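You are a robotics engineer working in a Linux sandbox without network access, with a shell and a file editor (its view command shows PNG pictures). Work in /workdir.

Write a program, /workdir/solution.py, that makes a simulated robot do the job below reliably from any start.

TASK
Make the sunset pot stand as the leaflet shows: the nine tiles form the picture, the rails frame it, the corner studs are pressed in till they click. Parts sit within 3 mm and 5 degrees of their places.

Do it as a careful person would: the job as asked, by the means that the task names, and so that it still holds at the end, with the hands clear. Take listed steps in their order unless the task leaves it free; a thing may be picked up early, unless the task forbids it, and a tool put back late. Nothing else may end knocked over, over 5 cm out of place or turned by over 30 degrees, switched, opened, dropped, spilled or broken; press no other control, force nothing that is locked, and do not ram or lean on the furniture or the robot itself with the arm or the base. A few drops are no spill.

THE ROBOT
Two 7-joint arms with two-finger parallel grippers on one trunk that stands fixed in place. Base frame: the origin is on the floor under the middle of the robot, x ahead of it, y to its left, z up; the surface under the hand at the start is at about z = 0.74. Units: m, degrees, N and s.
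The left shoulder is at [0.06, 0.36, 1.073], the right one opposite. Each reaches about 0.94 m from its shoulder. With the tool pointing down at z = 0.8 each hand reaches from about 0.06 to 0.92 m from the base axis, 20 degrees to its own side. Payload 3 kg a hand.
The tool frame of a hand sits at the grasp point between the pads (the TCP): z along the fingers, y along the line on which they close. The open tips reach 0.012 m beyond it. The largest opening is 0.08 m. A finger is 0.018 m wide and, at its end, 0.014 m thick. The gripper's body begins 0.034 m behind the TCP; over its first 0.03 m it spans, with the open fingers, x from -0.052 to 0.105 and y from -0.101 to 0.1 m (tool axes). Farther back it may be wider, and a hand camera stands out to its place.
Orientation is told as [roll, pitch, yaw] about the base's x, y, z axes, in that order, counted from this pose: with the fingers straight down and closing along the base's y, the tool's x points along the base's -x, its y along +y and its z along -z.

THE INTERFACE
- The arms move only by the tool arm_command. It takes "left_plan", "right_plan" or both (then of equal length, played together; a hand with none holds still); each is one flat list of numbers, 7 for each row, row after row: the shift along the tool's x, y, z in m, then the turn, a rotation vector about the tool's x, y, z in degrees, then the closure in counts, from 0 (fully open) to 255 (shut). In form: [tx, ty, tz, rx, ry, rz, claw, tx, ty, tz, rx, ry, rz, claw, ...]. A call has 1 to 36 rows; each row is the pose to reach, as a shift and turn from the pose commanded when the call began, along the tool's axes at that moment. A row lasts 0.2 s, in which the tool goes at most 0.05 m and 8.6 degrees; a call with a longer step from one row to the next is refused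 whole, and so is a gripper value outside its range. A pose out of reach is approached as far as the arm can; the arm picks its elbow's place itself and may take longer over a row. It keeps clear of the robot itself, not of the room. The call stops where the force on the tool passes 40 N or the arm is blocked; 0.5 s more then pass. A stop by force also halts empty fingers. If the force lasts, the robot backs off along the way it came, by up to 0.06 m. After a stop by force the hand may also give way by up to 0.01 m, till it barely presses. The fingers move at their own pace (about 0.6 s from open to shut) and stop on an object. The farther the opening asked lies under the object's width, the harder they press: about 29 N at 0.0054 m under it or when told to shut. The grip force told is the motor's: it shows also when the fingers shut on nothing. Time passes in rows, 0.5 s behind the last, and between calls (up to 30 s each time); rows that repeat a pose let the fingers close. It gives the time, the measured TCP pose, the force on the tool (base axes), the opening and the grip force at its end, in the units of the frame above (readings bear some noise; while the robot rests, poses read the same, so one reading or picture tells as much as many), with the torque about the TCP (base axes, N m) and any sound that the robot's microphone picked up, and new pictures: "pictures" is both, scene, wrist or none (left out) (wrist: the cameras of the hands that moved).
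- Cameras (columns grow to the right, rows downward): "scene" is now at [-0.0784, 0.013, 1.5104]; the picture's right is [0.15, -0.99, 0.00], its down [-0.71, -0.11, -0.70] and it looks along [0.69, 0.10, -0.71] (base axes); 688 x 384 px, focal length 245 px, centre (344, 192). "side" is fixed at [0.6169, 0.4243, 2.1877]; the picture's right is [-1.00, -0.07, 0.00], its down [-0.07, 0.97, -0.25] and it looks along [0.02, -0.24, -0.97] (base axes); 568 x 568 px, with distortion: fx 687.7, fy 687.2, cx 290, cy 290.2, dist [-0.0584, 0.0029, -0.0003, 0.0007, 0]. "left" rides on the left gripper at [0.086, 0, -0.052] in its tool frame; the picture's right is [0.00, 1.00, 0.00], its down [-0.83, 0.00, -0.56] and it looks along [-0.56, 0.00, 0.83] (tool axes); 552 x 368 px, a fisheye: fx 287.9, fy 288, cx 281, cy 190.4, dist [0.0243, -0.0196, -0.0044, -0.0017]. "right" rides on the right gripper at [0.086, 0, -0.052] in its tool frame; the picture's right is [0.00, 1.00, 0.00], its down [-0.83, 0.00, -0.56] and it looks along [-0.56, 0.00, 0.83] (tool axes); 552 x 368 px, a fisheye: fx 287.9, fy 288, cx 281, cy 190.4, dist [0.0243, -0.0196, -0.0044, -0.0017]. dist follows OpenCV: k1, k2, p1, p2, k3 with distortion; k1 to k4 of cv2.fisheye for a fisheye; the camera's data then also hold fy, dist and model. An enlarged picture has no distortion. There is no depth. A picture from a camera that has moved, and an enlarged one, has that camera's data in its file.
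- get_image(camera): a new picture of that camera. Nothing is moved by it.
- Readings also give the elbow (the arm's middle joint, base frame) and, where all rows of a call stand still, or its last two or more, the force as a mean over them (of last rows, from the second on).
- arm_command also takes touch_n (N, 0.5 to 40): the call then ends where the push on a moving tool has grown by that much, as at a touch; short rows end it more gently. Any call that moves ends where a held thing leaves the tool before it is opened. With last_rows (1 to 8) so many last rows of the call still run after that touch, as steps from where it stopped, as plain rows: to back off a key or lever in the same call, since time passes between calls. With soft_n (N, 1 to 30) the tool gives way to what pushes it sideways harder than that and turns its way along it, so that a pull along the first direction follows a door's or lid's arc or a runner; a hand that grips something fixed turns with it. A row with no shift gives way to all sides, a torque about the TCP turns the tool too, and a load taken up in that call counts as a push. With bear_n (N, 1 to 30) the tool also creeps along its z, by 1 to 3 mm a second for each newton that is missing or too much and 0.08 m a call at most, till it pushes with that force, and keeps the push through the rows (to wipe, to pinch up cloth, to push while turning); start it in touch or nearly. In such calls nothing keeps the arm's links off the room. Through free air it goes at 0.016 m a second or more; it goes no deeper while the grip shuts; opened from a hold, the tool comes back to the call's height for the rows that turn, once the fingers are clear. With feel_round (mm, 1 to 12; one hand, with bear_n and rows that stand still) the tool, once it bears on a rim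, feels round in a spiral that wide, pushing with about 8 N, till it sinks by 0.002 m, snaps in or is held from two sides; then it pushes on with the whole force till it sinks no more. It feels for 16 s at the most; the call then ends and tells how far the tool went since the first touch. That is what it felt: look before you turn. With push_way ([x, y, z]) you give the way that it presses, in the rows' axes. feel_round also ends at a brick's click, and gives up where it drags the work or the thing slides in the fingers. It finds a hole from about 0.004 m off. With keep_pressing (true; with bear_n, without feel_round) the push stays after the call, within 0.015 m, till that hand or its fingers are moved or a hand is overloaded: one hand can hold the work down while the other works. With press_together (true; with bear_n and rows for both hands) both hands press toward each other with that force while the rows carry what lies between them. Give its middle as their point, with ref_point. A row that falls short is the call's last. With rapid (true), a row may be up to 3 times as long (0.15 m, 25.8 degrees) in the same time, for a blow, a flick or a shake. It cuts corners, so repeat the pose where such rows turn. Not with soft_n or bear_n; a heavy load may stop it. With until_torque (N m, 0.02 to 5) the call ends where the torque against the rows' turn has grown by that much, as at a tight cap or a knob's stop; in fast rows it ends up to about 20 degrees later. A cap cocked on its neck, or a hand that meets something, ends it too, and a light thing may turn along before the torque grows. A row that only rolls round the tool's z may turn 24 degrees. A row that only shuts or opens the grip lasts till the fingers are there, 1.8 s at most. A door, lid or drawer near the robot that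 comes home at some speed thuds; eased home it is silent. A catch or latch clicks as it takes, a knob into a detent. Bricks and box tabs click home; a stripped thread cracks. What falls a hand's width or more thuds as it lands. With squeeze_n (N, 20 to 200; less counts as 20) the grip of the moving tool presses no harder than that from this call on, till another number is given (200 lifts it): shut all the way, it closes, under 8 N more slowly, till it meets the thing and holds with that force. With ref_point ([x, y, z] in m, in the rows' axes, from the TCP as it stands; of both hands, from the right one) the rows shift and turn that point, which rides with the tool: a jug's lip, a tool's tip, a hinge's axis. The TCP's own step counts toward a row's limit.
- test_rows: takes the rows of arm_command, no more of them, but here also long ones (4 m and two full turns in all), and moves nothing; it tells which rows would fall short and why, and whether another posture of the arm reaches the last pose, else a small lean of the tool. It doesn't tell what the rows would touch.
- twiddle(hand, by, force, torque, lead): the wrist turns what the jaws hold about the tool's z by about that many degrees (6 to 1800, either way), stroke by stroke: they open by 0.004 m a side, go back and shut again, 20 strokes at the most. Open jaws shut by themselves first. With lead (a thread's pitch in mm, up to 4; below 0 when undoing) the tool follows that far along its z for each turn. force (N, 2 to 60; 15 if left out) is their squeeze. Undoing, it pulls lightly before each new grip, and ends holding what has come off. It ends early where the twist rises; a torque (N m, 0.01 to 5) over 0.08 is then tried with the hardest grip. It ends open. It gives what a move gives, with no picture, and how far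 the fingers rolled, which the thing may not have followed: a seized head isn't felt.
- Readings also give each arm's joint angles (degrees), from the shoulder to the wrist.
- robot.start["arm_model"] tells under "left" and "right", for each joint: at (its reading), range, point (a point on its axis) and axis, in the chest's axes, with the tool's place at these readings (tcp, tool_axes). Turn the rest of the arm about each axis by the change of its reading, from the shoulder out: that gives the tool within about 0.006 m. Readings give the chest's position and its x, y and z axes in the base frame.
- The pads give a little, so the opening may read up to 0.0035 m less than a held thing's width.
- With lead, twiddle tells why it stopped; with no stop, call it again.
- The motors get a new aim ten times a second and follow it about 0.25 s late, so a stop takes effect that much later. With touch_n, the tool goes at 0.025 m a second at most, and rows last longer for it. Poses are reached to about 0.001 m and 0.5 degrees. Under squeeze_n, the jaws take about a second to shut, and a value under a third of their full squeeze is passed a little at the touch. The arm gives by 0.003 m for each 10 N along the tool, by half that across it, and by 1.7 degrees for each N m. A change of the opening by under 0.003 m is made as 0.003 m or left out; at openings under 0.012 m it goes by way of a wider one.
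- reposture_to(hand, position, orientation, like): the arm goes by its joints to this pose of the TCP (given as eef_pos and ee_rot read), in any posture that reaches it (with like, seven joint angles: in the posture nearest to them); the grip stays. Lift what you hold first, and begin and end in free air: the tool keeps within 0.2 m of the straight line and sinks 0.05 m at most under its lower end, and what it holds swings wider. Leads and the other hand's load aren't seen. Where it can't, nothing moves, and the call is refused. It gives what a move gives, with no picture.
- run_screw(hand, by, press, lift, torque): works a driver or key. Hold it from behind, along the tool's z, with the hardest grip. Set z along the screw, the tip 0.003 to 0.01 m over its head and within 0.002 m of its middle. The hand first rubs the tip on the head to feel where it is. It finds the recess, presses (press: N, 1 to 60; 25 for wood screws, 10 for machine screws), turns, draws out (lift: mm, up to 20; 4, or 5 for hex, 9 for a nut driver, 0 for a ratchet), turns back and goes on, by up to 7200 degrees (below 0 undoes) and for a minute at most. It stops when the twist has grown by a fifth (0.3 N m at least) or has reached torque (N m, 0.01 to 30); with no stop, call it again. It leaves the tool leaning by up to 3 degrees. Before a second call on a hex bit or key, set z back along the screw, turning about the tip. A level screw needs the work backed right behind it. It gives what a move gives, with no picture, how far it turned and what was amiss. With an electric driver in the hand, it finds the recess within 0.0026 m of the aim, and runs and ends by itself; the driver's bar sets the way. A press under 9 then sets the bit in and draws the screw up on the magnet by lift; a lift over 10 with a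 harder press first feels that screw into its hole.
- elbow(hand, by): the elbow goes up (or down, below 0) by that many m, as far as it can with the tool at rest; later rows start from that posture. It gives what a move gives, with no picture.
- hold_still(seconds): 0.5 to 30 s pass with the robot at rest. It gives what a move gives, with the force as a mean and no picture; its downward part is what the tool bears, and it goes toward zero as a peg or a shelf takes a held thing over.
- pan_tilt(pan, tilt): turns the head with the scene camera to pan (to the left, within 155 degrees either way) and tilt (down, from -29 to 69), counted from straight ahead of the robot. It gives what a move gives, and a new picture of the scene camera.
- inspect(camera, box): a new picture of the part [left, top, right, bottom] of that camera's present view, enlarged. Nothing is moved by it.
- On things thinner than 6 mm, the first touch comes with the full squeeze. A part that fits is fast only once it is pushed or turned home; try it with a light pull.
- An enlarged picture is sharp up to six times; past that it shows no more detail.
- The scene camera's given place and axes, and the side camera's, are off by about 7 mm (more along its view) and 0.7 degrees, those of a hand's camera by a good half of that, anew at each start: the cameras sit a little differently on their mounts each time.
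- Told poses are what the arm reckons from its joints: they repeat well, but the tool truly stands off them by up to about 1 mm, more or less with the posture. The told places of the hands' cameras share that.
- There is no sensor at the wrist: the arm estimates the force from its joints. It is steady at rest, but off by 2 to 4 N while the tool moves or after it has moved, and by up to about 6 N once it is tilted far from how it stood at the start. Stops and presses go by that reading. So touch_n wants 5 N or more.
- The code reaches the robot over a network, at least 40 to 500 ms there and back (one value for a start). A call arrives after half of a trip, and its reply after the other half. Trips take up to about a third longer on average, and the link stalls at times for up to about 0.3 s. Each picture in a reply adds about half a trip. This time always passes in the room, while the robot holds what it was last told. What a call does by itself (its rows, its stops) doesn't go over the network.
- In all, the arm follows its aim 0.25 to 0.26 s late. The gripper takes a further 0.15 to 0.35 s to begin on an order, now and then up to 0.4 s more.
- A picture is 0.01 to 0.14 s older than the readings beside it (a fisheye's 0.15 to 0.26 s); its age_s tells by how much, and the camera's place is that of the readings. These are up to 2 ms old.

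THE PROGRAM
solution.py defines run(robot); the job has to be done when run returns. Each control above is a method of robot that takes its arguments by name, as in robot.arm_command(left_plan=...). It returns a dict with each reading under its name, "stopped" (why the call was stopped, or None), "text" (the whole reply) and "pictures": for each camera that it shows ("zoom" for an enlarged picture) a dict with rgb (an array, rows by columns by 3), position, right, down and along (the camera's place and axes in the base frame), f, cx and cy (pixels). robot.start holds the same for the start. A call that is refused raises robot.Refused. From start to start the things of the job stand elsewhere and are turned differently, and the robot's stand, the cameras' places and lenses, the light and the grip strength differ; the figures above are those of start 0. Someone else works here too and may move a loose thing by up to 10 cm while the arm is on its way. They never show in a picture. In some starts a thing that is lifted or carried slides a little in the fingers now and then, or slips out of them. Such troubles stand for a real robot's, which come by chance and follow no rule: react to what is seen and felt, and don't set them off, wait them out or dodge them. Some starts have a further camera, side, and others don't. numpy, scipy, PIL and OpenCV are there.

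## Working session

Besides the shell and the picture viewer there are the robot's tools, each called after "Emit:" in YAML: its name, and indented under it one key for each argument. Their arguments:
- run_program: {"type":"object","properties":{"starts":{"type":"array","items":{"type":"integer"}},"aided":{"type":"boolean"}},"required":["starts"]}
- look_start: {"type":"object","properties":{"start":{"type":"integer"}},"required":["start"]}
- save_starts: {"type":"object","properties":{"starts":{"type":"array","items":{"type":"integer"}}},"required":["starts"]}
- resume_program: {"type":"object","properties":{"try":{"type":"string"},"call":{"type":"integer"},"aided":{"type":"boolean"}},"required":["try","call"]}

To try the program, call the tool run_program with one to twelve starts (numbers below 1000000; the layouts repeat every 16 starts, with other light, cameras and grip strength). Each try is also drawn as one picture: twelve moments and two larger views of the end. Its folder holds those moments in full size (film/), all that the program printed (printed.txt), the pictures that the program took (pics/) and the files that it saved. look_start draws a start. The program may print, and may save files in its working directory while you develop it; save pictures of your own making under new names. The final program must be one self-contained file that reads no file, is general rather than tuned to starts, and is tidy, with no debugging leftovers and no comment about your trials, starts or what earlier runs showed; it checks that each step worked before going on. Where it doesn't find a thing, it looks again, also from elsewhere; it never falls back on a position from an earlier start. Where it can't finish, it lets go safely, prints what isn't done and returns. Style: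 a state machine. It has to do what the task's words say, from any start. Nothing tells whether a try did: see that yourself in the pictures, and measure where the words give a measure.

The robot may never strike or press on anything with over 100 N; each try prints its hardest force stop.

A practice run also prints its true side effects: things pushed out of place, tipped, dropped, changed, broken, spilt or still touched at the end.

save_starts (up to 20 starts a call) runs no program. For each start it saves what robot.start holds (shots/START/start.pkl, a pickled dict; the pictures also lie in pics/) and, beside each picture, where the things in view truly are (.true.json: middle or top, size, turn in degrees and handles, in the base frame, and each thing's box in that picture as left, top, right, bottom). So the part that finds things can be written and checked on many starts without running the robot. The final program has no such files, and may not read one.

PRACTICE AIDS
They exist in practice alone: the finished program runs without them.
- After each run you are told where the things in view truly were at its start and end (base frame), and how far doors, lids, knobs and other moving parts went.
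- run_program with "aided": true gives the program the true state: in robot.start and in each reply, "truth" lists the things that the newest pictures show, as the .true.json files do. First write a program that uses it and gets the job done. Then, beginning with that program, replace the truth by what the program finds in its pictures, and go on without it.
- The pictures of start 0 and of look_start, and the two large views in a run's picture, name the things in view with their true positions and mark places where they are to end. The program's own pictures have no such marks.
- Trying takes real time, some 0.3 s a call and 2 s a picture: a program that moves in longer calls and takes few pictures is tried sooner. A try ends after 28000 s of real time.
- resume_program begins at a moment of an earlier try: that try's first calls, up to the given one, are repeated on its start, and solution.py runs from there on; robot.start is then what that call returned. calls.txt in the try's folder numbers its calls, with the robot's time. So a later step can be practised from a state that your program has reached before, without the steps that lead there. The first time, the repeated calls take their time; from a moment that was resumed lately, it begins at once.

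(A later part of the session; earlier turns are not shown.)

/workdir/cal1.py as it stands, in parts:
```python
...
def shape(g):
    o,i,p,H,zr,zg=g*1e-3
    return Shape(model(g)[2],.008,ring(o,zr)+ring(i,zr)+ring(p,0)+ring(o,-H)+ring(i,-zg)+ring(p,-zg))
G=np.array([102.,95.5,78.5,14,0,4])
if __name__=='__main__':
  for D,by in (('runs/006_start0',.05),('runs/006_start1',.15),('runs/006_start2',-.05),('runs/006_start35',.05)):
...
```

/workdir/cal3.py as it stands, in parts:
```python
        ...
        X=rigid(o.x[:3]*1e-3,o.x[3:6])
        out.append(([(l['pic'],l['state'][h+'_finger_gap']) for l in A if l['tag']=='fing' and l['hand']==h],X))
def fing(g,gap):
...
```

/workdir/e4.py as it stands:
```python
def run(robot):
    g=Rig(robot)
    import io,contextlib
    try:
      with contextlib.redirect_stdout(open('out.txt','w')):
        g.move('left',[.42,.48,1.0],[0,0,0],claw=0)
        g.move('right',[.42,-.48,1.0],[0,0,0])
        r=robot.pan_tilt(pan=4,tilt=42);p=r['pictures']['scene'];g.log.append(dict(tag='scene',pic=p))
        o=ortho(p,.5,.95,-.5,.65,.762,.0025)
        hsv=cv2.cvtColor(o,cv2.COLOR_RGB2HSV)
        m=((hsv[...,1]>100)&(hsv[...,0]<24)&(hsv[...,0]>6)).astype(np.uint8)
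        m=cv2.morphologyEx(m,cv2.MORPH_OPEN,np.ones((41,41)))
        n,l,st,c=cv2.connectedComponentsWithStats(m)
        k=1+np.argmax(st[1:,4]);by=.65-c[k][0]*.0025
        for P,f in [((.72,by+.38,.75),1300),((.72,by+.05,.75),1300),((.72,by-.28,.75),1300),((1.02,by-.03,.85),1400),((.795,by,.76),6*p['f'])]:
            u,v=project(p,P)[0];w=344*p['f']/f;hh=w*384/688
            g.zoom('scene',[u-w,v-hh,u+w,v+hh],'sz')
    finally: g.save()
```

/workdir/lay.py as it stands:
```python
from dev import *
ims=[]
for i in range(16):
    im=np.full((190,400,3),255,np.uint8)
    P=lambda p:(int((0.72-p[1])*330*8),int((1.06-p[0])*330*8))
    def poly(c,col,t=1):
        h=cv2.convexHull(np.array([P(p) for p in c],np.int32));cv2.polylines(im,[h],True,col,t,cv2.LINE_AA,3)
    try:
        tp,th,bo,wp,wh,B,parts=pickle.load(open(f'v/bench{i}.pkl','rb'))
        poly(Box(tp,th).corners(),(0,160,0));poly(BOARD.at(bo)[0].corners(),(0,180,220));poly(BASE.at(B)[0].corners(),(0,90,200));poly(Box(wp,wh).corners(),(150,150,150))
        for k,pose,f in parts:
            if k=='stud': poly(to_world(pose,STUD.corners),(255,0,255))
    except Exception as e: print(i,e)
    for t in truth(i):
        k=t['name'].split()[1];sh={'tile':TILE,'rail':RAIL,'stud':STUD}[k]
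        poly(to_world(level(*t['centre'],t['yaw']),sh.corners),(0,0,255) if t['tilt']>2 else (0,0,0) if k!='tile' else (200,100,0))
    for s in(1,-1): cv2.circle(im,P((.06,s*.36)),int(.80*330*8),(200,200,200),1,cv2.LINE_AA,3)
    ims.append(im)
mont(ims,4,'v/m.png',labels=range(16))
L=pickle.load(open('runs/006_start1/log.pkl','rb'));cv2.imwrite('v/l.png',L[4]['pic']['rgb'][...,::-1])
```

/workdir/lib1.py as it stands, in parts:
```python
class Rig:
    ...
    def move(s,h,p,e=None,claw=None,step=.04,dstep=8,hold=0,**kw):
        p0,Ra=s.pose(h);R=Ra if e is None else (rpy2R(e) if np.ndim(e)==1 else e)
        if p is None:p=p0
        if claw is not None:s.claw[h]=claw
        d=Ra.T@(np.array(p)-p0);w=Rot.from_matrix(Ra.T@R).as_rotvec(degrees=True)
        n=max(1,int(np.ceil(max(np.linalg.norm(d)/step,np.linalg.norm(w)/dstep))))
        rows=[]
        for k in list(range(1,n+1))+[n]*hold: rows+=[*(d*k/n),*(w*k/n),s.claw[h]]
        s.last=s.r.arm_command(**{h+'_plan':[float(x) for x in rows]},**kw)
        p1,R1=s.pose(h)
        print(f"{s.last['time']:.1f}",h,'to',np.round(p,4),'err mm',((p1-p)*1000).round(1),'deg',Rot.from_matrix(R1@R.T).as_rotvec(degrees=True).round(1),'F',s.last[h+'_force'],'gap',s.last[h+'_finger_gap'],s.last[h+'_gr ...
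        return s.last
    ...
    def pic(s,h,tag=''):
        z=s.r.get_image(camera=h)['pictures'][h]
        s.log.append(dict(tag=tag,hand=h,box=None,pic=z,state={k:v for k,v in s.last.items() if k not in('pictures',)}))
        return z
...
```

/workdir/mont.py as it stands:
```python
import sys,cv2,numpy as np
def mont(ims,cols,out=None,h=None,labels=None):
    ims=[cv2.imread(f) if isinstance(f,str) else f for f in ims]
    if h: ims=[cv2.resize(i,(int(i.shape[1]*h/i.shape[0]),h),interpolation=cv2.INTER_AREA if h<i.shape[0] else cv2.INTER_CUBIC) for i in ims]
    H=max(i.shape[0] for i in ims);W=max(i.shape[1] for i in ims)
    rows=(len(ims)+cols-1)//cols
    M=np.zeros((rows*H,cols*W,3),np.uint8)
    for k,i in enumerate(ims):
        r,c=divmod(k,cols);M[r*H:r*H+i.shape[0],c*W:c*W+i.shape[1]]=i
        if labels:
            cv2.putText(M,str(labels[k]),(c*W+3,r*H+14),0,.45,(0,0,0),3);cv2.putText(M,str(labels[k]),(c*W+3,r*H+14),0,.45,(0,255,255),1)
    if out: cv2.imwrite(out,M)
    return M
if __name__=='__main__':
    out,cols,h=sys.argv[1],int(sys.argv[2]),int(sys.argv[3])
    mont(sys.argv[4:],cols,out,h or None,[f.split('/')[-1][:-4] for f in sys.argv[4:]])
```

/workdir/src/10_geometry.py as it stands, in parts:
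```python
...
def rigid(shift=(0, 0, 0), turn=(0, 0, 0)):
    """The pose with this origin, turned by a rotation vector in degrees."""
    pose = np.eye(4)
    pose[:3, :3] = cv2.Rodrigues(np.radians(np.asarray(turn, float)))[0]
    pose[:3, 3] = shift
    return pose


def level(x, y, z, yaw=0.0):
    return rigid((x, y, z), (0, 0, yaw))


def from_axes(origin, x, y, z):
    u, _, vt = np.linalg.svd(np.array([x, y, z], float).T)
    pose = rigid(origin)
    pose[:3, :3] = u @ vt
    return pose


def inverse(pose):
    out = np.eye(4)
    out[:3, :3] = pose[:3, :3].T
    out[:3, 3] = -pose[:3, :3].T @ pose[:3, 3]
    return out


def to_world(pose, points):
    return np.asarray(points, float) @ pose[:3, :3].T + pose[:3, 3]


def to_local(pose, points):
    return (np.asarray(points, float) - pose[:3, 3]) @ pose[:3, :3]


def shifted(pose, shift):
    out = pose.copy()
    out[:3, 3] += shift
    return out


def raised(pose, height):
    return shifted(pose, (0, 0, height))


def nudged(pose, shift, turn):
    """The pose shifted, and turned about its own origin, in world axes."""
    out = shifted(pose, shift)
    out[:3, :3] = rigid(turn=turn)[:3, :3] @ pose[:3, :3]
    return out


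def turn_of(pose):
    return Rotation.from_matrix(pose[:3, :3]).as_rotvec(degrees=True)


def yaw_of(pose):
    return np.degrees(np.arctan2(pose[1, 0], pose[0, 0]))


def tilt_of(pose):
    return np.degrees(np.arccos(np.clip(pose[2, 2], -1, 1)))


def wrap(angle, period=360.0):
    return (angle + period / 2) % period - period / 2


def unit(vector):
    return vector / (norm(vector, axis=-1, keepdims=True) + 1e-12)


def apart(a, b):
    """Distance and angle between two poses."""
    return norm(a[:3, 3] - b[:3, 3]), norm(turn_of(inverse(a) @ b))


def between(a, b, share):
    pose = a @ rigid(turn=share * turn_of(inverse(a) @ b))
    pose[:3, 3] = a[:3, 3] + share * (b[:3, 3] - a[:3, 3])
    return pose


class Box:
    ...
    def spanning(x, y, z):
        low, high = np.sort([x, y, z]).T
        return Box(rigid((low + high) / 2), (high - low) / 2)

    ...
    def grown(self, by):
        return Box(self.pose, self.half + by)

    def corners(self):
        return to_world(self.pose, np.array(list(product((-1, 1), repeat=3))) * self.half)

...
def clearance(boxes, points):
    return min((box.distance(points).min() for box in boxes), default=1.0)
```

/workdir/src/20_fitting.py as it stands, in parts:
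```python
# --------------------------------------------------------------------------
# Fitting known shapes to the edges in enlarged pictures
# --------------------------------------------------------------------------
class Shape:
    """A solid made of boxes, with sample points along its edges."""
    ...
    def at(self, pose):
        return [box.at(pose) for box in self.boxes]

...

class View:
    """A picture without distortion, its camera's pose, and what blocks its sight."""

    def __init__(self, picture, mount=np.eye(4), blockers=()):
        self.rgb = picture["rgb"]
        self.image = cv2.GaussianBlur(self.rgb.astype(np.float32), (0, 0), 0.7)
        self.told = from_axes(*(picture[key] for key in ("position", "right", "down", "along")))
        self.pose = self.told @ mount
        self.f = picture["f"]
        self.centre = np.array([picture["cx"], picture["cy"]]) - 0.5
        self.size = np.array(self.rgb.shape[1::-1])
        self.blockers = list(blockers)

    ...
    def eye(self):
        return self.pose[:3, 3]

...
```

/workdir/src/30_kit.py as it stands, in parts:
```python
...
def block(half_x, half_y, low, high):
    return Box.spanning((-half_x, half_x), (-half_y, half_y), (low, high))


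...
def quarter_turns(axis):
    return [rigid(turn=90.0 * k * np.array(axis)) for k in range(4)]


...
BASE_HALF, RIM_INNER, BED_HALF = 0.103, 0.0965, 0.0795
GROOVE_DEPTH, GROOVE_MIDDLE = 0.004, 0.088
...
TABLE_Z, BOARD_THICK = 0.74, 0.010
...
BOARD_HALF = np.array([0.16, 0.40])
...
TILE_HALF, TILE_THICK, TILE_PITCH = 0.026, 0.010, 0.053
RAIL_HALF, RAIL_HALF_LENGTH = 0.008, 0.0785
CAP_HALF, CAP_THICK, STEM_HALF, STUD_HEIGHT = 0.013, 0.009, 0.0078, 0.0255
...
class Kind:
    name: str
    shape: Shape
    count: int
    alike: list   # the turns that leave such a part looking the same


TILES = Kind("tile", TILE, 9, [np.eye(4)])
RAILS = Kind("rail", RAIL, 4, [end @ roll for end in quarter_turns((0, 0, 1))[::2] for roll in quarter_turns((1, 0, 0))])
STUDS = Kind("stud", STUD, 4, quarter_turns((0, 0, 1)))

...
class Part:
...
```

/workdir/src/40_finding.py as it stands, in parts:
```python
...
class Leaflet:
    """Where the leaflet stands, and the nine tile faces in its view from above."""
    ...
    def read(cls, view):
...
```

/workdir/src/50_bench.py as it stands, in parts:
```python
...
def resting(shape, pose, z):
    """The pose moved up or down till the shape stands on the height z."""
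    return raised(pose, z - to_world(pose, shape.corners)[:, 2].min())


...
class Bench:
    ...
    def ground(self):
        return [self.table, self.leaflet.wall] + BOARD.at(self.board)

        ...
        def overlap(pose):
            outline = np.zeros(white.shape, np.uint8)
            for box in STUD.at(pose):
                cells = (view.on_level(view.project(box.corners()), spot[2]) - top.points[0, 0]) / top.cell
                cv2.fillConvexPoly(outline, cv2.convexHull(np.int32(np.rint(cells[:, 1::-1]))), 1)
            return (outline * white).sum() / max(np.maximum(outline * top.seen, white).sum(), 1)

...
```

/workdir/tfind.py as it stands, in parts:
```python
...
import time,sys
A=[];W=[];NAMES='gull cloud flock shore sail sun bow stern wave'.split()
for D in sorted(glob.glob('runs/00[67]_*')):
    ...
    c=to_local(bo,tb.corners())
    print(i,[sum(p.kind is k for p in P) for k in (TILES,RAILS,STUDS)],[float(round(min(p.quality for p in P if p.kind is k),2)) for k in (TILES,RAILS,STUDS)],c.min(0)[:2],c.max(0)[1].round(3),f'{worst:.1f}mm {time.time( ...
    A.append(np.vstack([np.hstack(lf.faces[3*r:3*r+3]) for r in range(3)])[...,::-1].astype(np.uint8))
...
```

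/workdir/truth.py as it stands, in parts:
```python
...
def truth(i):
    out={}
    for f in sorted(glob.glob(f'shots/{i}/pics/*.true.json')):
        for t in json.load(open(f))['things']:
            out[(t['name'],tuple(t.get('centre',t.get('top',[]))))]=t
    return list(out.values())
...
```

```bash
cd /workdir
cat >> src/10_geometry.py <<'EOF'


def separation(first, second):
    """A lower bound on the gap between two lists of boxes; below 0 where they overlap."""
    if not first or not second:
        return 1.0
    a, b = (np.array([box.pose for box in boxes]) for boxes in (first, second))
    half_a, half_b = (np.array([box.half for box in boxes])[..., None] for boxes in (first, second))
    i, j = np.indices((len(a), len(b))).reshape(2, -1)
    back = a[i, :3, :3].swapaxes(1, 2)
    turn, shift = back @ b[j, :3, :3], back @ (b[j, :3, 3:] - a[i, :3, 3:])

    def widest_gap(axes, pairs):
        gaps = abs(axes @ shift[pairs]) - abs(axes) @ half_a[i[pairs]] - abs(axes @ turn[pairs]) @ half_b[j[pairs]]
        return np.where(norm(axes, axis=2) > 0.5, gaps[..., 0], -1).max(1)

    own = np.broadcast_to(np.eye(3), turn.shape)
    gap = widest_gap(np.hstack([own, turn.swapaxes(1, 2)]), slice(None))
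    close = gap < 0.008
    if close.any():
        skew = unit(np.cross(own[close, :, None], turn.swapaxes(1, 2)[close, None]).reshape(-1, 9, 3))
        gap[close] = np.maximum(gap[close], widest_gap(skew, close))
    return gap.min()
EOF
cat > src/35_hand.py <<'EOF'


@dataclass(eq=False)
class Place:
    """Where a part belongs, in the base's frame."""
    kind: Kind
    pose: np.ndarray
    face: int = None

    @property
    def outward(self):
        return np.sign(np.round(self.pose[:3, 3], 3)) * (1, 1, 0)

    def __str__(self):
        ahead, left = self.outward[:2].astype(int)
        return f"the {('middle', 'far', 'near')[ahead]} {('middle', 'left', 'right')[left]} {self.kind.name}"


# The leaflet's steps. The tiles go from the middle outward, which leaves most room for the fingers.
PLACES = (
    [Place(TILES, level((1 - face // 3) * TILE_PITCH, (1 - face % 3) * TILE_PITCH, TILE_THICK / 2), face)
     for face in (4, 1, 5, 7, 3, 2, 8, 0, 6)]
    + [Place(RAILS, turn @ level(0, GROOVE_MIDDLE, RAIL_HALF - GROOVE_DEPTH)) for turn in quarter_turns((0, 0, 1))]
    + [Place(STUDS, turn @ level(GROOVE_MIDDLE, GROOVE_MIDDLE, STUD_HEIGHT / 2 - GROOVE_DEPTH))
       for turn in quarter_turns((0, 0, 1))])

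# The hand, in the tool's frame.
TIP, WIDEST_GAP = 0.0124, 0.08
PAD_HALF, FINGER_THICK = 0.009, 0.014
DOWN = np.diag([-1.0, 1.0, -1.0, 1.0])
LENS = from_axes((0.0865, 0, -0.052), (0, 1, 0), (-0.8268, 0, -0.5625), (-0.5625, 0, 0.8268))
HAND_BODY = [Box.spanning((-0.02, 0.02), (-0.102, 0.102), (-0.065, -0.034)),
             Box.spanning((-0.032, 0.032), (-0.104, 0.104), (-0.11, -0.065)),
             Box.spanning((-0.054, 0), (-0.024, 0.024), (-0.11, -0.041)),
             Box.spanning((0, 0.117), (-0.02, 0.02), (-0.11, -0.044)),
             Box.spanning((-0.05, 0.05), (-0.05, 0.095), (-0.26, -0.107))]


def fingers(gap):
    boxes = []
    for side in (1, -1):
        pad, shank = side * (gap / 2 + np.array([(0, FINGER_THICK), (0.008, 0.027)]))
        boxes += [Box.spanning((-PAD_HALF, PAD_HALF), pad, (-0.006, TIP)),
                  Box.spanning((-0.0105, 0.0105), shank, (-0.034, -0.006))]
    return boxes


def hand_boxes(tool, gap):
    return [box.at(tool) for box in fingers(gap) + HAND_BODY]


def finger_marks(gap):
    """The edges of the pads that the hand's own camera sees well."""
    edges = np.array([[(7.31, 2.0, 11.06), (7.31, 10.0, 11.06)], [(8.61, 9.53, -4.61), (8.61, 9.53, 7.39)],
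                      [(8.61, 2.0, -5.09), (8.61, 9.0, -5.09)], [(-8.99, 2.0, -5.16), (-8.99, 8.0, -5.16)],
                      [(5.81, 8.1, -5.61), (-7.19, 8.1, -5.61)]]) / 1000 + (0, gap / 2, 0)
    return Shape(HAND_BODY[-1:], 0.001, [*edges, *edges * (1, -1, 1)])


def tool_pose(position, yaw=0.0, lean=(0, 0)):
    """The tool pointing down, turned by the yaw, then leaning by a level rotation vector."""
    return rigid(position, (*lean, 0)) @ level(0, 0, 0, yaw) @ DOWN


def lean_of(tool):
    axis = np.array([tool[1, 2], -tool[0, 2]])
    return unit(axis) * np.degrees(np.arctan2(norm(axis), -tool[2, 2]))
EOF
cat > src/60_arms.py <<'EOF'


# --------------------------------------------------------------------------
# The robot: its cameras and its arms
# --------------------------------------------------------------------------

class Trouble(Exception):
    """A step did not go as planned."""


class Link:
    """The robot's controls, with the newest readings."""

    def __init__(self, robot):
        self.robot, self.readings = robot, dict(robot.start)

    def call(self, control, **arguments):
        try:
            reply = getattr(self.robot, control)(**arguments)
        except self.robot.Refused as refusal:
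            raise Trouble(f"{control} was refused: {refusal}") from refusal
        self.readings.update(reply)
        return reply


class Camera:
    def __init__(self, link, name):
        self.link, self.name = link, name
        self.whole = link.call("get_image", camera=name)["pictures"][name]
        self.mount = np.eye(4)   # where the camera truly sits, from where it is told to

    def enlarge(self, box):
        return self.link.call("inspect", camera=self.name, box=[float(side) for side in box])["pictures"]["zoom"]

    def frame(self, told, points):
        """The part of the whole picture that holds these points."""
        local = to_local(told @ self.mount, points)
        angle = np.arctan2(norm(local[:, :2], axis=1), local[:, 2])[:, None]
        radius = angle if self.whole.get("model") == "fisheye" else np.tan(np.minimum(angle, 1.4))
        pixels = unit(local[:, :2]) * radius * self.whole["f"] + (self.whole["cx"], self.whole["cy"])
        size = np.array(self.whole["rgb"].shape[1::-1])
        return [*np.clip(pixels.min(0), 0, size - 20), *np.clip(pixels.max(0), 20, size)]


class Head(Camera):
    def __init__(self, link):
        super().__init__(link, "scene")

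    def aim(self, pan, tilt):
        self.whole = self.link.call("pan_tilt", pan=pan, tilt=tilt)["pictures"]["scene"]
        return View(self.whole, self.mount)

    def look(self, points):
        return View(self.enlarge(self.frame(told_pose(self.whole), points)), self.mount)


class Arm:
    UPPER_ARM, FOREARM, WRIST_OFFSET, WRIST_LENGTH = 0.3266, 0.3928, 0.088, 0.207
    MOST_STRETCH, MOST_ROLL, LEAST_BEND = 0.7155, 150.0, -15.0
    ROW_SHIFT, ROW_TURN, ROWS = 0.045, 8.0, 20
    CARRY_Z = TABLE_Z + 0.062   # what travels stays above this height

    def __init__(self, link, name, side):
        self.link, self.name, self.side = link, name, side
        self.camera = Camera(link, name)
        self.shoulder = np.array([0.06, 0.36 * side, 1.073])
        self.rest = tool_pose((0.42, 0.48 * side, 1.0))
        self.opening = WIDEST_GAP
        self.load = None   # the part in the hand, posed in the tool's frame

    def reading(self, name):
        return self.link.readings[f"{self.name}_{name}"]

    @property
    def pose(self):
        turn = Rotation.from_euler("xyz", self.reading("ee_rot"), degrees=True).as_rotvec(degrees=True)
        return rigid(self.reading("eef_pos"), turn) @ DOWN

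    @property
    def gap(self):
        return self.reading("finger_gap")

    def boxes(self, tool):
        return hand_boxes(tool, self.opening) + [box.at(tool) for box in (self.load.boxes if self.load else [])]

    def look(self, points):
        return self.view_of(self.camera.enlarge(self.camera.frame(self.pose @ LENS, points)))

    def view_of(self, picture):
        tool = told_pose(picture) @ inverse(LENS)
        tool[:3, 3] = self.reading("eef_pos")
        blockers = [box.grown(0.001).at(tool) for box in fingers(self.gap)]
        return View(dict(picture, position=(tool @ LENS)[:3, 3]), self.camera.mount, blockers)

    def middle_yaw(self, position):
        """The tool's yaw at which the last joint is in the middle of its range."""
        ahead, left = position[:2] - self.shoulder[:2]
        return np.degrees(np.arctan2(left, ahead)) - 45 * self.side

    def posture(self, tool):
        """The wrist's distance from the shoulder, its bend, and its roll from the middle of its range."""
        axis = tool[:3, 2]
        wrist = tool[:3, 3] - self.WRIST_LENGTH * axis - self.shoulder
        wrist -= self.WRIST_OFFSET * unit(wrist - (wrist @ axis) * axis)
        stretch = norm(wrist)
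        fold = np.arccos(min((self.FOREARM ** 2 + stretch ** 2 - self.UPPER_ARM ** 2) / (2 * self.FOREARM * stretch), 1))
        forearm_dip = np.degrees(fold - np.arcsin(wrist[2] / stretch)) + 12
        tool_dip = np.degrees(np.arctan2(-axis[2], axis[:2] @ unit(wrist[:2])))
        yaw = yaw_of(rigid(turn=(*-lean_of(tool), 0)) @ tool @ DOWN)
        return stretch, tool_dip - forearm_dip, wrap(yaw - self.middle_yaw(wrist + self.shoulder))

    def strain(self, tool):
        """How near this pose is to the arm's limits: 0 well within them, infinite beyond."""
        stretch, bend, roll = self.posture(tool)
        slack = np.array([(self.MOST_STRETCH - stretch) / 0.01, (bend - self.LEAST_BEND) / 25,
                          (self.MOST_ROLL - abs(roll)) / 20])
        return np.maximum(1 - slack, 0).sum() if slack.min() >= 0 else np.inf

    def rows(self, poses):
        start, claw = inverse(self.pose), round(255 * np.clip(1 - self.opening / WIDEST_GAP, 0, 1))
        steps = [start @ pose for pose in poses]
        return {f"{self.name}_plan": [float(value) for step in steps for value in (*step[:3, 3], *turn_of(step), claw)]}

    def move(self, *targets, pace=1.0, touch=None):
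        """Go straight through the targets. Tells whether a touch of this many newtons ended it early."""
        poses = []
        for start, end in zip((self.pose,) + targets, targets):
            count = int(max(np.divide(apart(start, end), (self.ROW_SHIFT * pace, self.ROW_TURN)))) + 1
            poses += [between(start, end, (k + 1) / count) for k in range(count)]
        poses.append(poses[-1])
        for first in range(0, len(poses), self.ROWS):
            options = {"touch_n": touch} if touch else {}
            stopped = self.link.call("arm_command", **self.rows(poses[first:first + self.ROWS]), **options)["stopped"]
            if self.load and not self.holds(self.load.kind.width):
                name, self.load = self.load.kind.name, None
                raise Trouble(f"the {name} left the fingers")
            if stopped and touch:
                return True
            if stopped:
                raise Trouble(f"the {self.name} arm was stopped: {stopped}")
        distance, angle = apart(self.pose, targets[-1])
        if distance > 0.008 or angle > 4:
            raise Trouble(f"the {self.name} arm fell short")
        return False

    def settle(self, target, within, lever=0.03):
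        """Repeat a small move till nothing within the lever's length is farther off than this."""
        for _ in range(5):
            distance, angle = apart(self.pose, target)
            if np.hypot(distance, np.radians(angle) * lever) < within:
                break
            self.move(target)

    def set_gap(self, gap):
        self.opening = gap
        self.link.call("arm_command", **self.rows([self.pose] * 2))

    def holds(self, width):
        return -0.004 < self.gap - width < 0.004

    def grip(self, width):
        """Shut on something this wide. Tells whether it is there."""
        self.set_gap(max(width - 0.008, 0))
        return self.holds(width)

    def route(self, target, wall):
        """Waypoints to the target: over the parts, clear of the wall, within reach and the wrist's range."""
        ends = []
        for tool in (self.pose, target):
            middle = self.middle_yaw(tool[:3, 3])
            yaw = yaw_of(rigid(turn=(*-lean_of(tool), 0)) @ tool @ DOWN)
            ends.append([*tool[:3, 3], middle + wrap(yaw - middle), *lean_of(tool)])
        change = np.subtract(*ends)
        count = int(max(norm(change[:3]) / 0.04, norm(change[3:]) / 7)) + 2
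        waypoints = []
        for x, y, z, yaw, *lean in np.linspace(*ends, count):
            tool = tool_pose((x, y, z), yaw, lean)
            tool = raised(tool, max(self.CARRY_Z - min(box.corners()[:, 2].min() for box in self.boxes(tool)), 0))
            for _ in range(30 if 0 < len(waypoints) < count - 1 else 0):
                if self.posture(tool)[0] < self.MOST_STRETCH and separation(self.boxes(tool), wall) > 0.015:
                    break
                tool = shifted(tool, 0.005 * unit((self.shoulder - tool[:3, 3]) * (1, 1, 0)))
            waypoints.append(tool)
        return waypoints + [target]
EOF
python3 - <<'EOF'
import re
p='/workdir/src/20_fitting.py';s=open(p).read()
s=s.replace('''class View:
''','''def told_pose(picture):
    return from_axes(*(picture[key] for key in ("position", "right", "down", "along")))


class View:
''').replace('''self.told = from_axes(*(picture[key] for key in ("position", "right", "down", "along")))''','self.told = told_pose(picture)')
open(p,'w').write(s)
p='/workdir/src/30_kit.py';s=open(p).read()
s=s.replace('''    count: int
    alike''','''    count: int
    width: float   # between the fingers
    alike''').replace('TILE, 9, [','TILE, 9, 2 * TILE_HALF, [').replace('RAIL, 4, [end','RAIL, 4, 2 * RAIL_HALF,\n             [end').replace('STUD, 4, q','STUD, 4, 2 * CAP_HALF, q')
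open(p,'w').write(s)
EOF
cat > src/70_planning.py <<'EOF'


# --------------------------------------------------------------------------
# Choosing how to take a part and where to set it down
# --------------------------------------------------------------------------

@dataclass(eq=False)
class Grasp:
    tool: np.ndarray   # in the part's frame
    depth: float       # of the fingertips under the part's top
    cost: float
    square: bool       # upright and central enough to fit the part into the stand


def make_grasps(kind, yaws, pitches, offsets, depths, square):
    """Grasps across the part's width, pitched about the line on which the fingers close."""
    top, length = kind.shape.corners[:, 2].max(), kind.shape.corners[:, 0].max()
    grasps = []
    for pitch, offset, depth in product({*pitches, *np.negative(pitches)}, {*offsets, *np.negative(offsets)}, depths):
        tool = rigid(turn=(0, pitch, 0)) @ DOWN
        pad = fingers(0)[0].at(tool).corners()
        tool = shifted(tool, (offset - pad[:, 0].mean(), 0, top - depth - pad[:, 2].min()))
        cost = (pitch / 25) ** 2 + 3 * (offset / length) ** 2 + (1 + abs(pitch) / 10) * (1 - depth / max(depths))
        if separation([box.at(tool) for box in HAND_BODY], kind.shape.boxes) > 0.004:
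            grasps += [Grasp(level(0, 0, 0, yaw) @ tool, depth, cost, square(abs(pitch), abs(offset))) for yaw in yaws]
    return sorted(grasps, key=lambda grasp: grasp.cost)


GRASPS = {
    TILES: make_grasps(TILES, (0, 90, 180, 270), (0, 12, 24, 36, 48), (0, 0.009, 0.018), (0.0045, 0.0065, 0.0085),
                       lambda pitch, offset: pitch <= 12 and offset <= 0.009),
    RAILS: make_grasps(RAILS, (0, 180), (0, 12, 24, 36), (0, 0.01, 0.02, 0.04, 0.06), (0.004, 0.008, 0.013),
                       lambda pitch, offset: pitch == 0 and offset <= 0.02),
    STUDS: make_grasps(STUDS, (0, 90, 180, 270), (0, 12, 24, 36, 48, 126), (0, 0.005), (0.0075, 0.013),
                       lambda pitch, offset: pitch <= 12 and offset == 0)}

# How far over its place a part may be let go, where the fingers have no room beside it.
MOST_DROP = {TILES: 0.0056, RAILS: 0.003, STUDS: 0.0}
TIP_ROOM = 0.0007


@dataclass
class Errand:
    """One carry: to a place in the stand or, with no place, to a free spot."""
    arm: Arm
    part: Part
    grasp: Grasp
    opening: float
    cost: float
    goal: np.ndarray = None
    place: Place = None


class Planner:
    def __init__(self, bench, arms):
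        self.bench, self.arms = bench, arms

    @staticmethod
    def near(boxes, pose):
        return [box for box in boxes if box.distance(pose[:3, 3]) < 0.2]

    @staticmethod
    def room(tool, kind, solids):
        """The widest useful opening at which the hand fits here, with a cost for tightness."""
        if separation([box.at(tool) for box in HAND_BODY], solids) < 0.005:
            return None
        for play, spare, cost in ((0.007, 0.003, 0), (0.004, 0.002, 0.5), (0.0025, 0.001, 1.5)):
            reach = [box.grown((spare, spare, 0)).at(tool) for box in fingers(kind.width + 2 * play)]
            if separation(reach, solids) > TIP_ROOM - spare * np.sin(np.radians(norm(lean_of(tool)))):
                return kind.width + 2 * play, cost
        return None

    def picks(self, part, solids, square=False):
        """The ways to take the part as it lies, best first."""
        solids, found = self.near(solids, part.pose), []
        for grasp in GRASPS[part.kind]:
            tool = part.pose @ grasp.tool
            if square > grasp.square or norm(lean_of(tool)) > 56 or abs(tool[2, 1]) > 0.35:
                continue
            strains = {arm: arm.strain(tool) for arm in self.arms}
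            room = min(strains.values()) < np.inf and self.room(tool, part.kind, solids)
            if room:
                found += [Errand(arm, part, grasp, room[0], grasp.cost + room[1] + strain)
                          for arm, strain in strains.items() if strain < np.inf]
        return sorted(found, key=lambda errand: errand.cost)

    def drop(self, tool, kind, solids):
        """How far above this pose the hand has to let go, or None if that is too far."""
        for height in np.arange(0, MOST_DROP[kind] + 1e-6, 0.0004):
            if separation(hand_boxes(raised(tool, height), kind.width + 0.007), solids) > TIP_ROOM:
                return height
        return None

    def fitting(self, part, place, solids):
        """The best way to carry the part straight to its place."""
        best, goal = None, self.bench.base @ place.pose
        around = self.near(solids, goal)
        for pick, alike in product(self.picks(part, solids, square=True), part.kind.alike):
            tool = goal @ alike @ pick.grasp.tool
            if best and pick.cost >= best.cost:
                break
            cost = pick.cost + pick.arm.strain(tool) if tilt_of(alike) < 1 else np.inf
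            drop = self.drop(tool, part.kind, around) if cost < np.inf else None
            if drop is not None:
                roll = pick.arm.posture(tool)[2] - pick.arm.posture(part.pose @ pick.grasp.tool)[2]
                cost += 300 * drop + abs(roll) / 600 + 0.5 * abs(part.middle[1] - pick.arm.shoulder[1])
                if not best or cost < best.cost:
                    best = replace(pick, cost=cost, goal=goal @ alike, place=place)
        return best

    def free_spots(self, part, solids, wish, tilt=0.0):
        """Poses on the board where the part could lie with room round it, the most wished first."""
        reach = BOARD_HALF - part.kind.width / 2 - 0.006
        grid = product(np.linspace(-reach[0], reach[0], 15), np.linspace(-reach[1], reach[1], 38), [0])
        standing = [box for box in solids if box.corners()[:, 2].max() > self.bench.board_z + 0.002]
        for point in sorted(to_world(self.bench.board, list(grid)), key=wish):
            if clearance(standing, point[None] + (0, 0, 0.003)) < part.kind.width / 2 + 0.012:
                continue
            for yaw in range(0, 360, 30):
                pose = resting(part.kind.shape, level(*point, yaw) @ rigid(turn=(0, tilt, 0)), point[2])
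                on_board = (abs(to_local(self.bench.board, to_world(pose, part.kind.shape.corners)))[:, :2] < BOARD_HALF).all()
                if on_board and separation(part.kind.shape.at(pose), standing) > 0.012:
                    yield pose

    def setting_down(self, part, solids, spots, worth, patience=40):
        """The best way to carry the part to one of these spots; worth gives the cost of going on from there."""
        picks, best, tried = self.picks(part, solids)[:24], None, 0
        for spot in spots if picks else ():
            around, options = self.near(solids, spot), []
            for pick in picks:
                tool = spot @ pick.grasp.tool
                strain = pick.arm.strain(tool) if norm(lean_of(tool)) < 56 else np.inf
                room = strain < np.inf and self.room(tool, part.kind, around)
                if room:
                    cost = pick.cost + strain + room[1] + apart(spot, part.pose)[1] / 200
                    options.append(replace(pick, goal=spot, cost=cost))
                    break
            for option in options:
                option.cost += worth(replace(part, pose=spot))
                best = option if option.cost < (best.cost if best else np.inf) else best
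                tried += 1 if best else 0.1
            if tried > patience:
                break
        return best

    def delivery(self, parts, place):
        """The next carry that brings one of these parts to the place, by way of a free spot if need be."""
        target = (self.bench.base @ place.pose)[:3, 3]
        direct = [self.fitting(part, place, self.bench.solids(part)) for part in parts]
        best = min(filter(None, direct), key=lambda errand: errand.cost, default=None)
        for part in sorted(parts, key=lambda part: norm(part.middle - target)):
            solids = self.bench.solids(part)

            def worth(moved):
                onward = self.fitting(moved, place, solids)
                return onward.cost if onward else np.inf

            def wish(point):
                return norm(point - target) + 0.5 * norm(point - part.middle) + 0.3 * point[0]

            best = best or self.setting_down(part, solids, self.free_spots(part, solids, wish), worth)
        return best

    def removal(self, part, site):
        """A carry that takes the part off the site, to where it is easy to take again."""
        solids = self.bench.solids(part)

        def worth(moved):
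            return min((pick.cost for pick in self.picks(moved, solids + [site], square=True)), default=8.0)

        def wish(point):
            return norm(point - part.middle) + 2 * max(point[0] - 0.78, 0) + 2 * max(0.17 - abs(point[1]), 0)

        return self.setting_down(part, solids, self.free_spots(part, solids + [site], wish), worth)
EOF
cat > tplan.py <<'EOF'
from dev import *
import sys,time
NAMES='gull cloud flock shore sail sun bow stern wave'.split()
def mkarm(n,s):
    a=Arm.__new__(Arm);a.name,a.side=n,s;a.shoulder=np.array([.06,.36*s,1.073]);return a
ARMS=[mkarm('left',1),mkarm('right',-1)]
def world(i):
    tp,th,bo,wp,wh,B,parts=pickle.load(open(f'v/bench{i if i!=10 else 2}.pkl','rb'))
    lf=Leaflet.__new__(Leaflet);lf.wall=Box(wp,wh);be=Bench(Box(tp,th),bo,lf,B)
    for t in truth(i):
        k={'tile':TILES,'rail':RAILS,'stud':STUDS}[t['name'].split()[1]];pose=level(*t['centre'],t['yaw']+90*(k is TILES))
        if t['tilt']>2:
            c=[nudged(pose,(0,0,0),t['tilt']*np.array([np.cos(a),np.sin(a),0])) for a in np.radians(range(0,360,3))]
            pose=max(c,key=lambda p:separation(k.shape.at(p),be.ground()))
            if k is STUDS: pose=min((p for n,p,f in parts if n=='stud'),key=lambda p:norm(p[:3,3]-t['centre']))
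        be.loose.append(Part(k,pose,NAMES.index(t['name'].split()[0]) if k is TILES else None))
    for n,p,f in parts:
        if n=='stud' and p[0,3]<.93 and all(norm(p[:3,3]-q.middle)>.025 for q in be.loose) and len(be.loose)<17: be.loose.append(Part(STUDS,p))
    return be
def d(e):
    t=e.part.pose@e.grasp.tool
    return f"{e.arm.name[0]}{norm(lean_of(t)):.0f}/{e.grasp.depth*1e3:.0f}/{e.cost:.1f}"
if __name__=='__main__':
  for i in map(int,sys.argv[1:]) if sys.argv[1:] else range(16):
    be=world(i);pl=Planner(be,ARMS);t0=time.time();out=[]
    S=be.base.copy();S[0,3]=.685;site=block(BASE_HALF+.01,BASE_HALF+.02,-.03,.012).at(S)
    for p in be.loose:
        if separation(p.boxes,[site])<0:
            e=pl.removal(p,site);out.append('clr:'+(d(e) if e else 'FAIL'+str(p.middle)))
            if e:p.pose=e.goal
    be.base=S
    for place in PLACES:
        s=''
        for k in range(3):
            c=[p for p in be.loose if p.kind is place.kind and p.face==place.face]
            e=pl.delivery(c,place)
            if not e: s+='FAIL'+str([(p.middle,round(tilt_of(p.pose))) for p in c]);break
            s+=d(e)
            if e.place: be.loose.remove(e.part);break
            e.part.pose=e.goal;s+='>'
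        be.built[place]=Part(place.kind,place.pose)
        if '>' in s or 'FAIL' in s or e.cost>3.2: out.append(place.kind.name[0]+':'+s)
    print(i,f'{time.time()-t0:.0f}s',' '.join(out),flush=True)
EOF
(python3 tplan.py 0 1 2 3 4 5 6 7 > v/a.txt 2>&1 &  python3 tplan.py 8 9 10 11 12 13 14 15 > v/b.txt 2>&1; wait); cat v/a.txt v/b.txt
```

```text
0 10s clr:l0/8/0.1 clr:r0/13/0.0 clr:l0/13/0.0 t:l24/8/1.5>l0/8/0.1 s:r48/13/1.8>r0/8/0.6
1 21s clr:l0/13/0.0 clr:r0/13/0.0 t:l24/8/3.5>l0/4/2.1 t:l12/4/3.4 r:r0/13/1.9>l0/4/1.8 s:l36/13/4.0>l0/8/0.6
2 5s clr:l0/13/0.0 clr:r0/13/0.1 t:FAIL[(array([0.912, 0.276, 0.754]), 16)]
3 18s clr:l0/8/0.1 clr:l0/13/0.0 t:l12/4/3.3 t:l37/6/8.1>l0/4/2.1 r:r0/13/3.9>l0/4/2.4 s:r36/13/3.7>r0/8/0.6
4 9s clr:r0/8/0.1 clr:l0/4/0.8 t:FAIL[(array([0.911, 0.467, 0.755]), 16)] r:r0/13/1.9>l0/4/1.9
5 13s clr:l0/8/0.0 clr:l0/8/0.0 clr:l0/13/0.1 t:l38/6/7.3>l0/8/0.2 t:l19/4/3.9
6 14s clr:l0/8/0.0 clr:r0/8/0.0 clr:l0/8/0.1 clr:r12/13/0.3 clr:l0/13/0.1 r:r0/13/4.1>l0/4/2.4
7 14s clr:l0/8/0.0 clr:l0/8/0.1 t:FAIL[(array([0.937, 0.438, 0.751]), 10)] r:r0/13/2.4>l0/4/1.9 r:r0/13/2.6>l0/4/2.6 s:l36/13/4.6>l0/8/1.0
8 10s clr:l0/8/0.1 clr:l48/13/1.9 t:l25/6/6.5>l12/8/0.4 t:l24/4/6.4>r0/8/0.6 r:r0/13/2.5>l0/4/2.5
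9 22s clr:l0/8/0.0 clr:r28/8/0.3 clr:r0/13/0.0 t:r0/8/3.9>r0/4/2.4 t:FAIL[(array([0.931, 0.371, 0.751]), 10)] r:r0/13/4.0>l0/4/2.4 s:l48/13/2.1>r0/8/0.6
10 10s clr:r15/8/0.4 clr:FAIL[ 0.795 -0.16   0.758] clr:r0/13/0.0 clr:l0/13/0.1 t:l24/8/4.7>l12/4/3.2
11 20s clr:r0/8/0.1 clr:l0/8/0.0 clr:l0/13/0.0 t:r12/4/4.9>r0/4/2.1 r:FAIL[(array([ 0.928, -0.287,  0.748]), 90)]
12 23s clr:l0/8/0.1 t:l12/8/2.9>l0/4/2.2 t:l44/6/9.5>l0/4/2.2 r:r0/13/2.5>l0/4/2.5
13 9s clr:l0/8/0.0 clr:r0/13/0.0 r:r0/13/2.1>l0/4/1.8
14 7s clr:l0/8/0.0 r:r0/13/3.9>l0/4/2.4 s:FAIL[]
15 10s clr:l0/8/0.1 clr:r0/13/0.0 clr:l0/13/0.1 t:FAIL[(array([0.932, 0.428, 0.751]), 10)] t:l24/8/1.4>l0/8/0.1 r:r12/13/2.1>l0/4/1.8
```

```bash
cd /workdir && cat > t1.py <<'EOF'
from tplan import *
for i in (2,4,7,9,15,12,3,11):
    be=world(i);pl=Planner(be,ARMS);p=max(be.loose,key=lambda p:p.middle[0]);sol=be.solids(p);a=ARMS[int(i==11)]
    if i==11:p.pose=level(*p.middle,[t['yaw'] for t in truth(11) if t['centre'][0]>.92][0])
    print(i,p.middle,'yaw',round(wrap(yaw_of(p.pose),90)),'n',p.pose[:3,2])
    R=[]
    for g in GRASPS[p.kind]:
        t=p.pose@g.tool;st=a.posture(t)
        R.append((round(st[0],4),round(st[1]),round(st[2]),round(norm(lean_of(t))),g.depth,round(separation([b.at(t) for b in HAND_BODY],sol),4),round(separation([b.at(t) for b in fingers(p.kind.width+.005)],sol),4)))
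    for r in [r for r in sorted(R) if r[5]>0 and r[4]<.005][:4]:print('   ',*r)
EOF
python3 t1.py
```

```text
2 [0.912 0.276 0.754] yaw -26 n [ 0.27  -0.057  0.961]
    0.6847 18 -155 33 0.0045 0.026 0.0109
    0.6931 20 -155 33 0.0045 0.0261 0.0083
    0.7015 23 -155 33 0.0045 0.0237 0.0061
    0.7075 40 -156 21 0.0045 0.0331 0.0089
4 [0.911 0.467 0.755] yaw -36 n [ 0.266 -0.071  0.961]
    0.7114 38 -1 33 0.0045 0.0067 0.0126
    0.7114 38 179 33 0.0045 0.0179 0.0126
    0.7175 42 0 33 0.0045 0.0044 0.0103
    0.7175 42 180 33 0.0045 0.0156 0.0103
7 [0.937 0.438 0.751] yaw -20 n [-0.162  0.062  0.985]
    0.7005 6 -162 46 0.0045 0.0025 0.0057
    0.7046 22 -163 34 0.0045 0.0068 0.0001
    0.7076 9 -162 46 0.0045 0.0058 0.007
    0.7118 25 -163 34 0.0045 0.0082 0.0067
9 [0.931 0.371 0.751] yaw -32 n [ 0.165 -0.054  0.985]
    0.7014 21 -171 38 0.0045 0.0089 0.0057
    0.7087 23 -170 38 0.0045 0.0076 0.0048
    0.716 27 -170 38 0.0045 0.0103 0.0096
    0.7185 43 -171 26 0.0045 0.0218 0.006
15 [0.932 0.428 0.751] yaw 40 n [0.159 0.071 0.985]
    0.7549 47 167 46 0.0045 0.0013 0.0044
    0.7586 58 166 34 0.0045 0.0082 0.0053
    0.759 47 168 46 0.0045 0.0052 0.0039
    0.7628 58 166 34 0.0045 0.0077 0.0049
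12 [0.919 0.404 0.753] yaw -44 n [ 0.21  -0.081  0.974]
    0.7125 33 -91 44 0.0045 0.0087 0.0063
    0.7184 37 -91 44 0.0045 0.0079 0.0055
    0.7187 44 173 36 0.0045 0.0214 0.0096
    0.724 46 173 36 0.0045 0.0195 0.0078
3 [0.929 0.398 0.752] yaw 36 n [0.174 0.078 0.982]
    0.702 23 -98 37 0.0045 0.02 0.0068
    0.7092 25 -99 37 0.0045 0.0183 0.0055
    0.7164 29 -99 37 0.0045 0.0167 0.0063
    0.7197 47 -99 25 0.0045 0.0343 0.0073
11 [ 0.928 -0.287  0.748] yaw 4 n [0. 0. 1.]
    0.7895 71 -135 0 0.004 0.0048 0.0036
    0.7895 71 45 0 0.004 0.0185 0.0036
    0.7896 71 -136 0 0.004 0.0048 0.0029
    0.7896 71 -134 0 0.004 0.0114 0.0043
```

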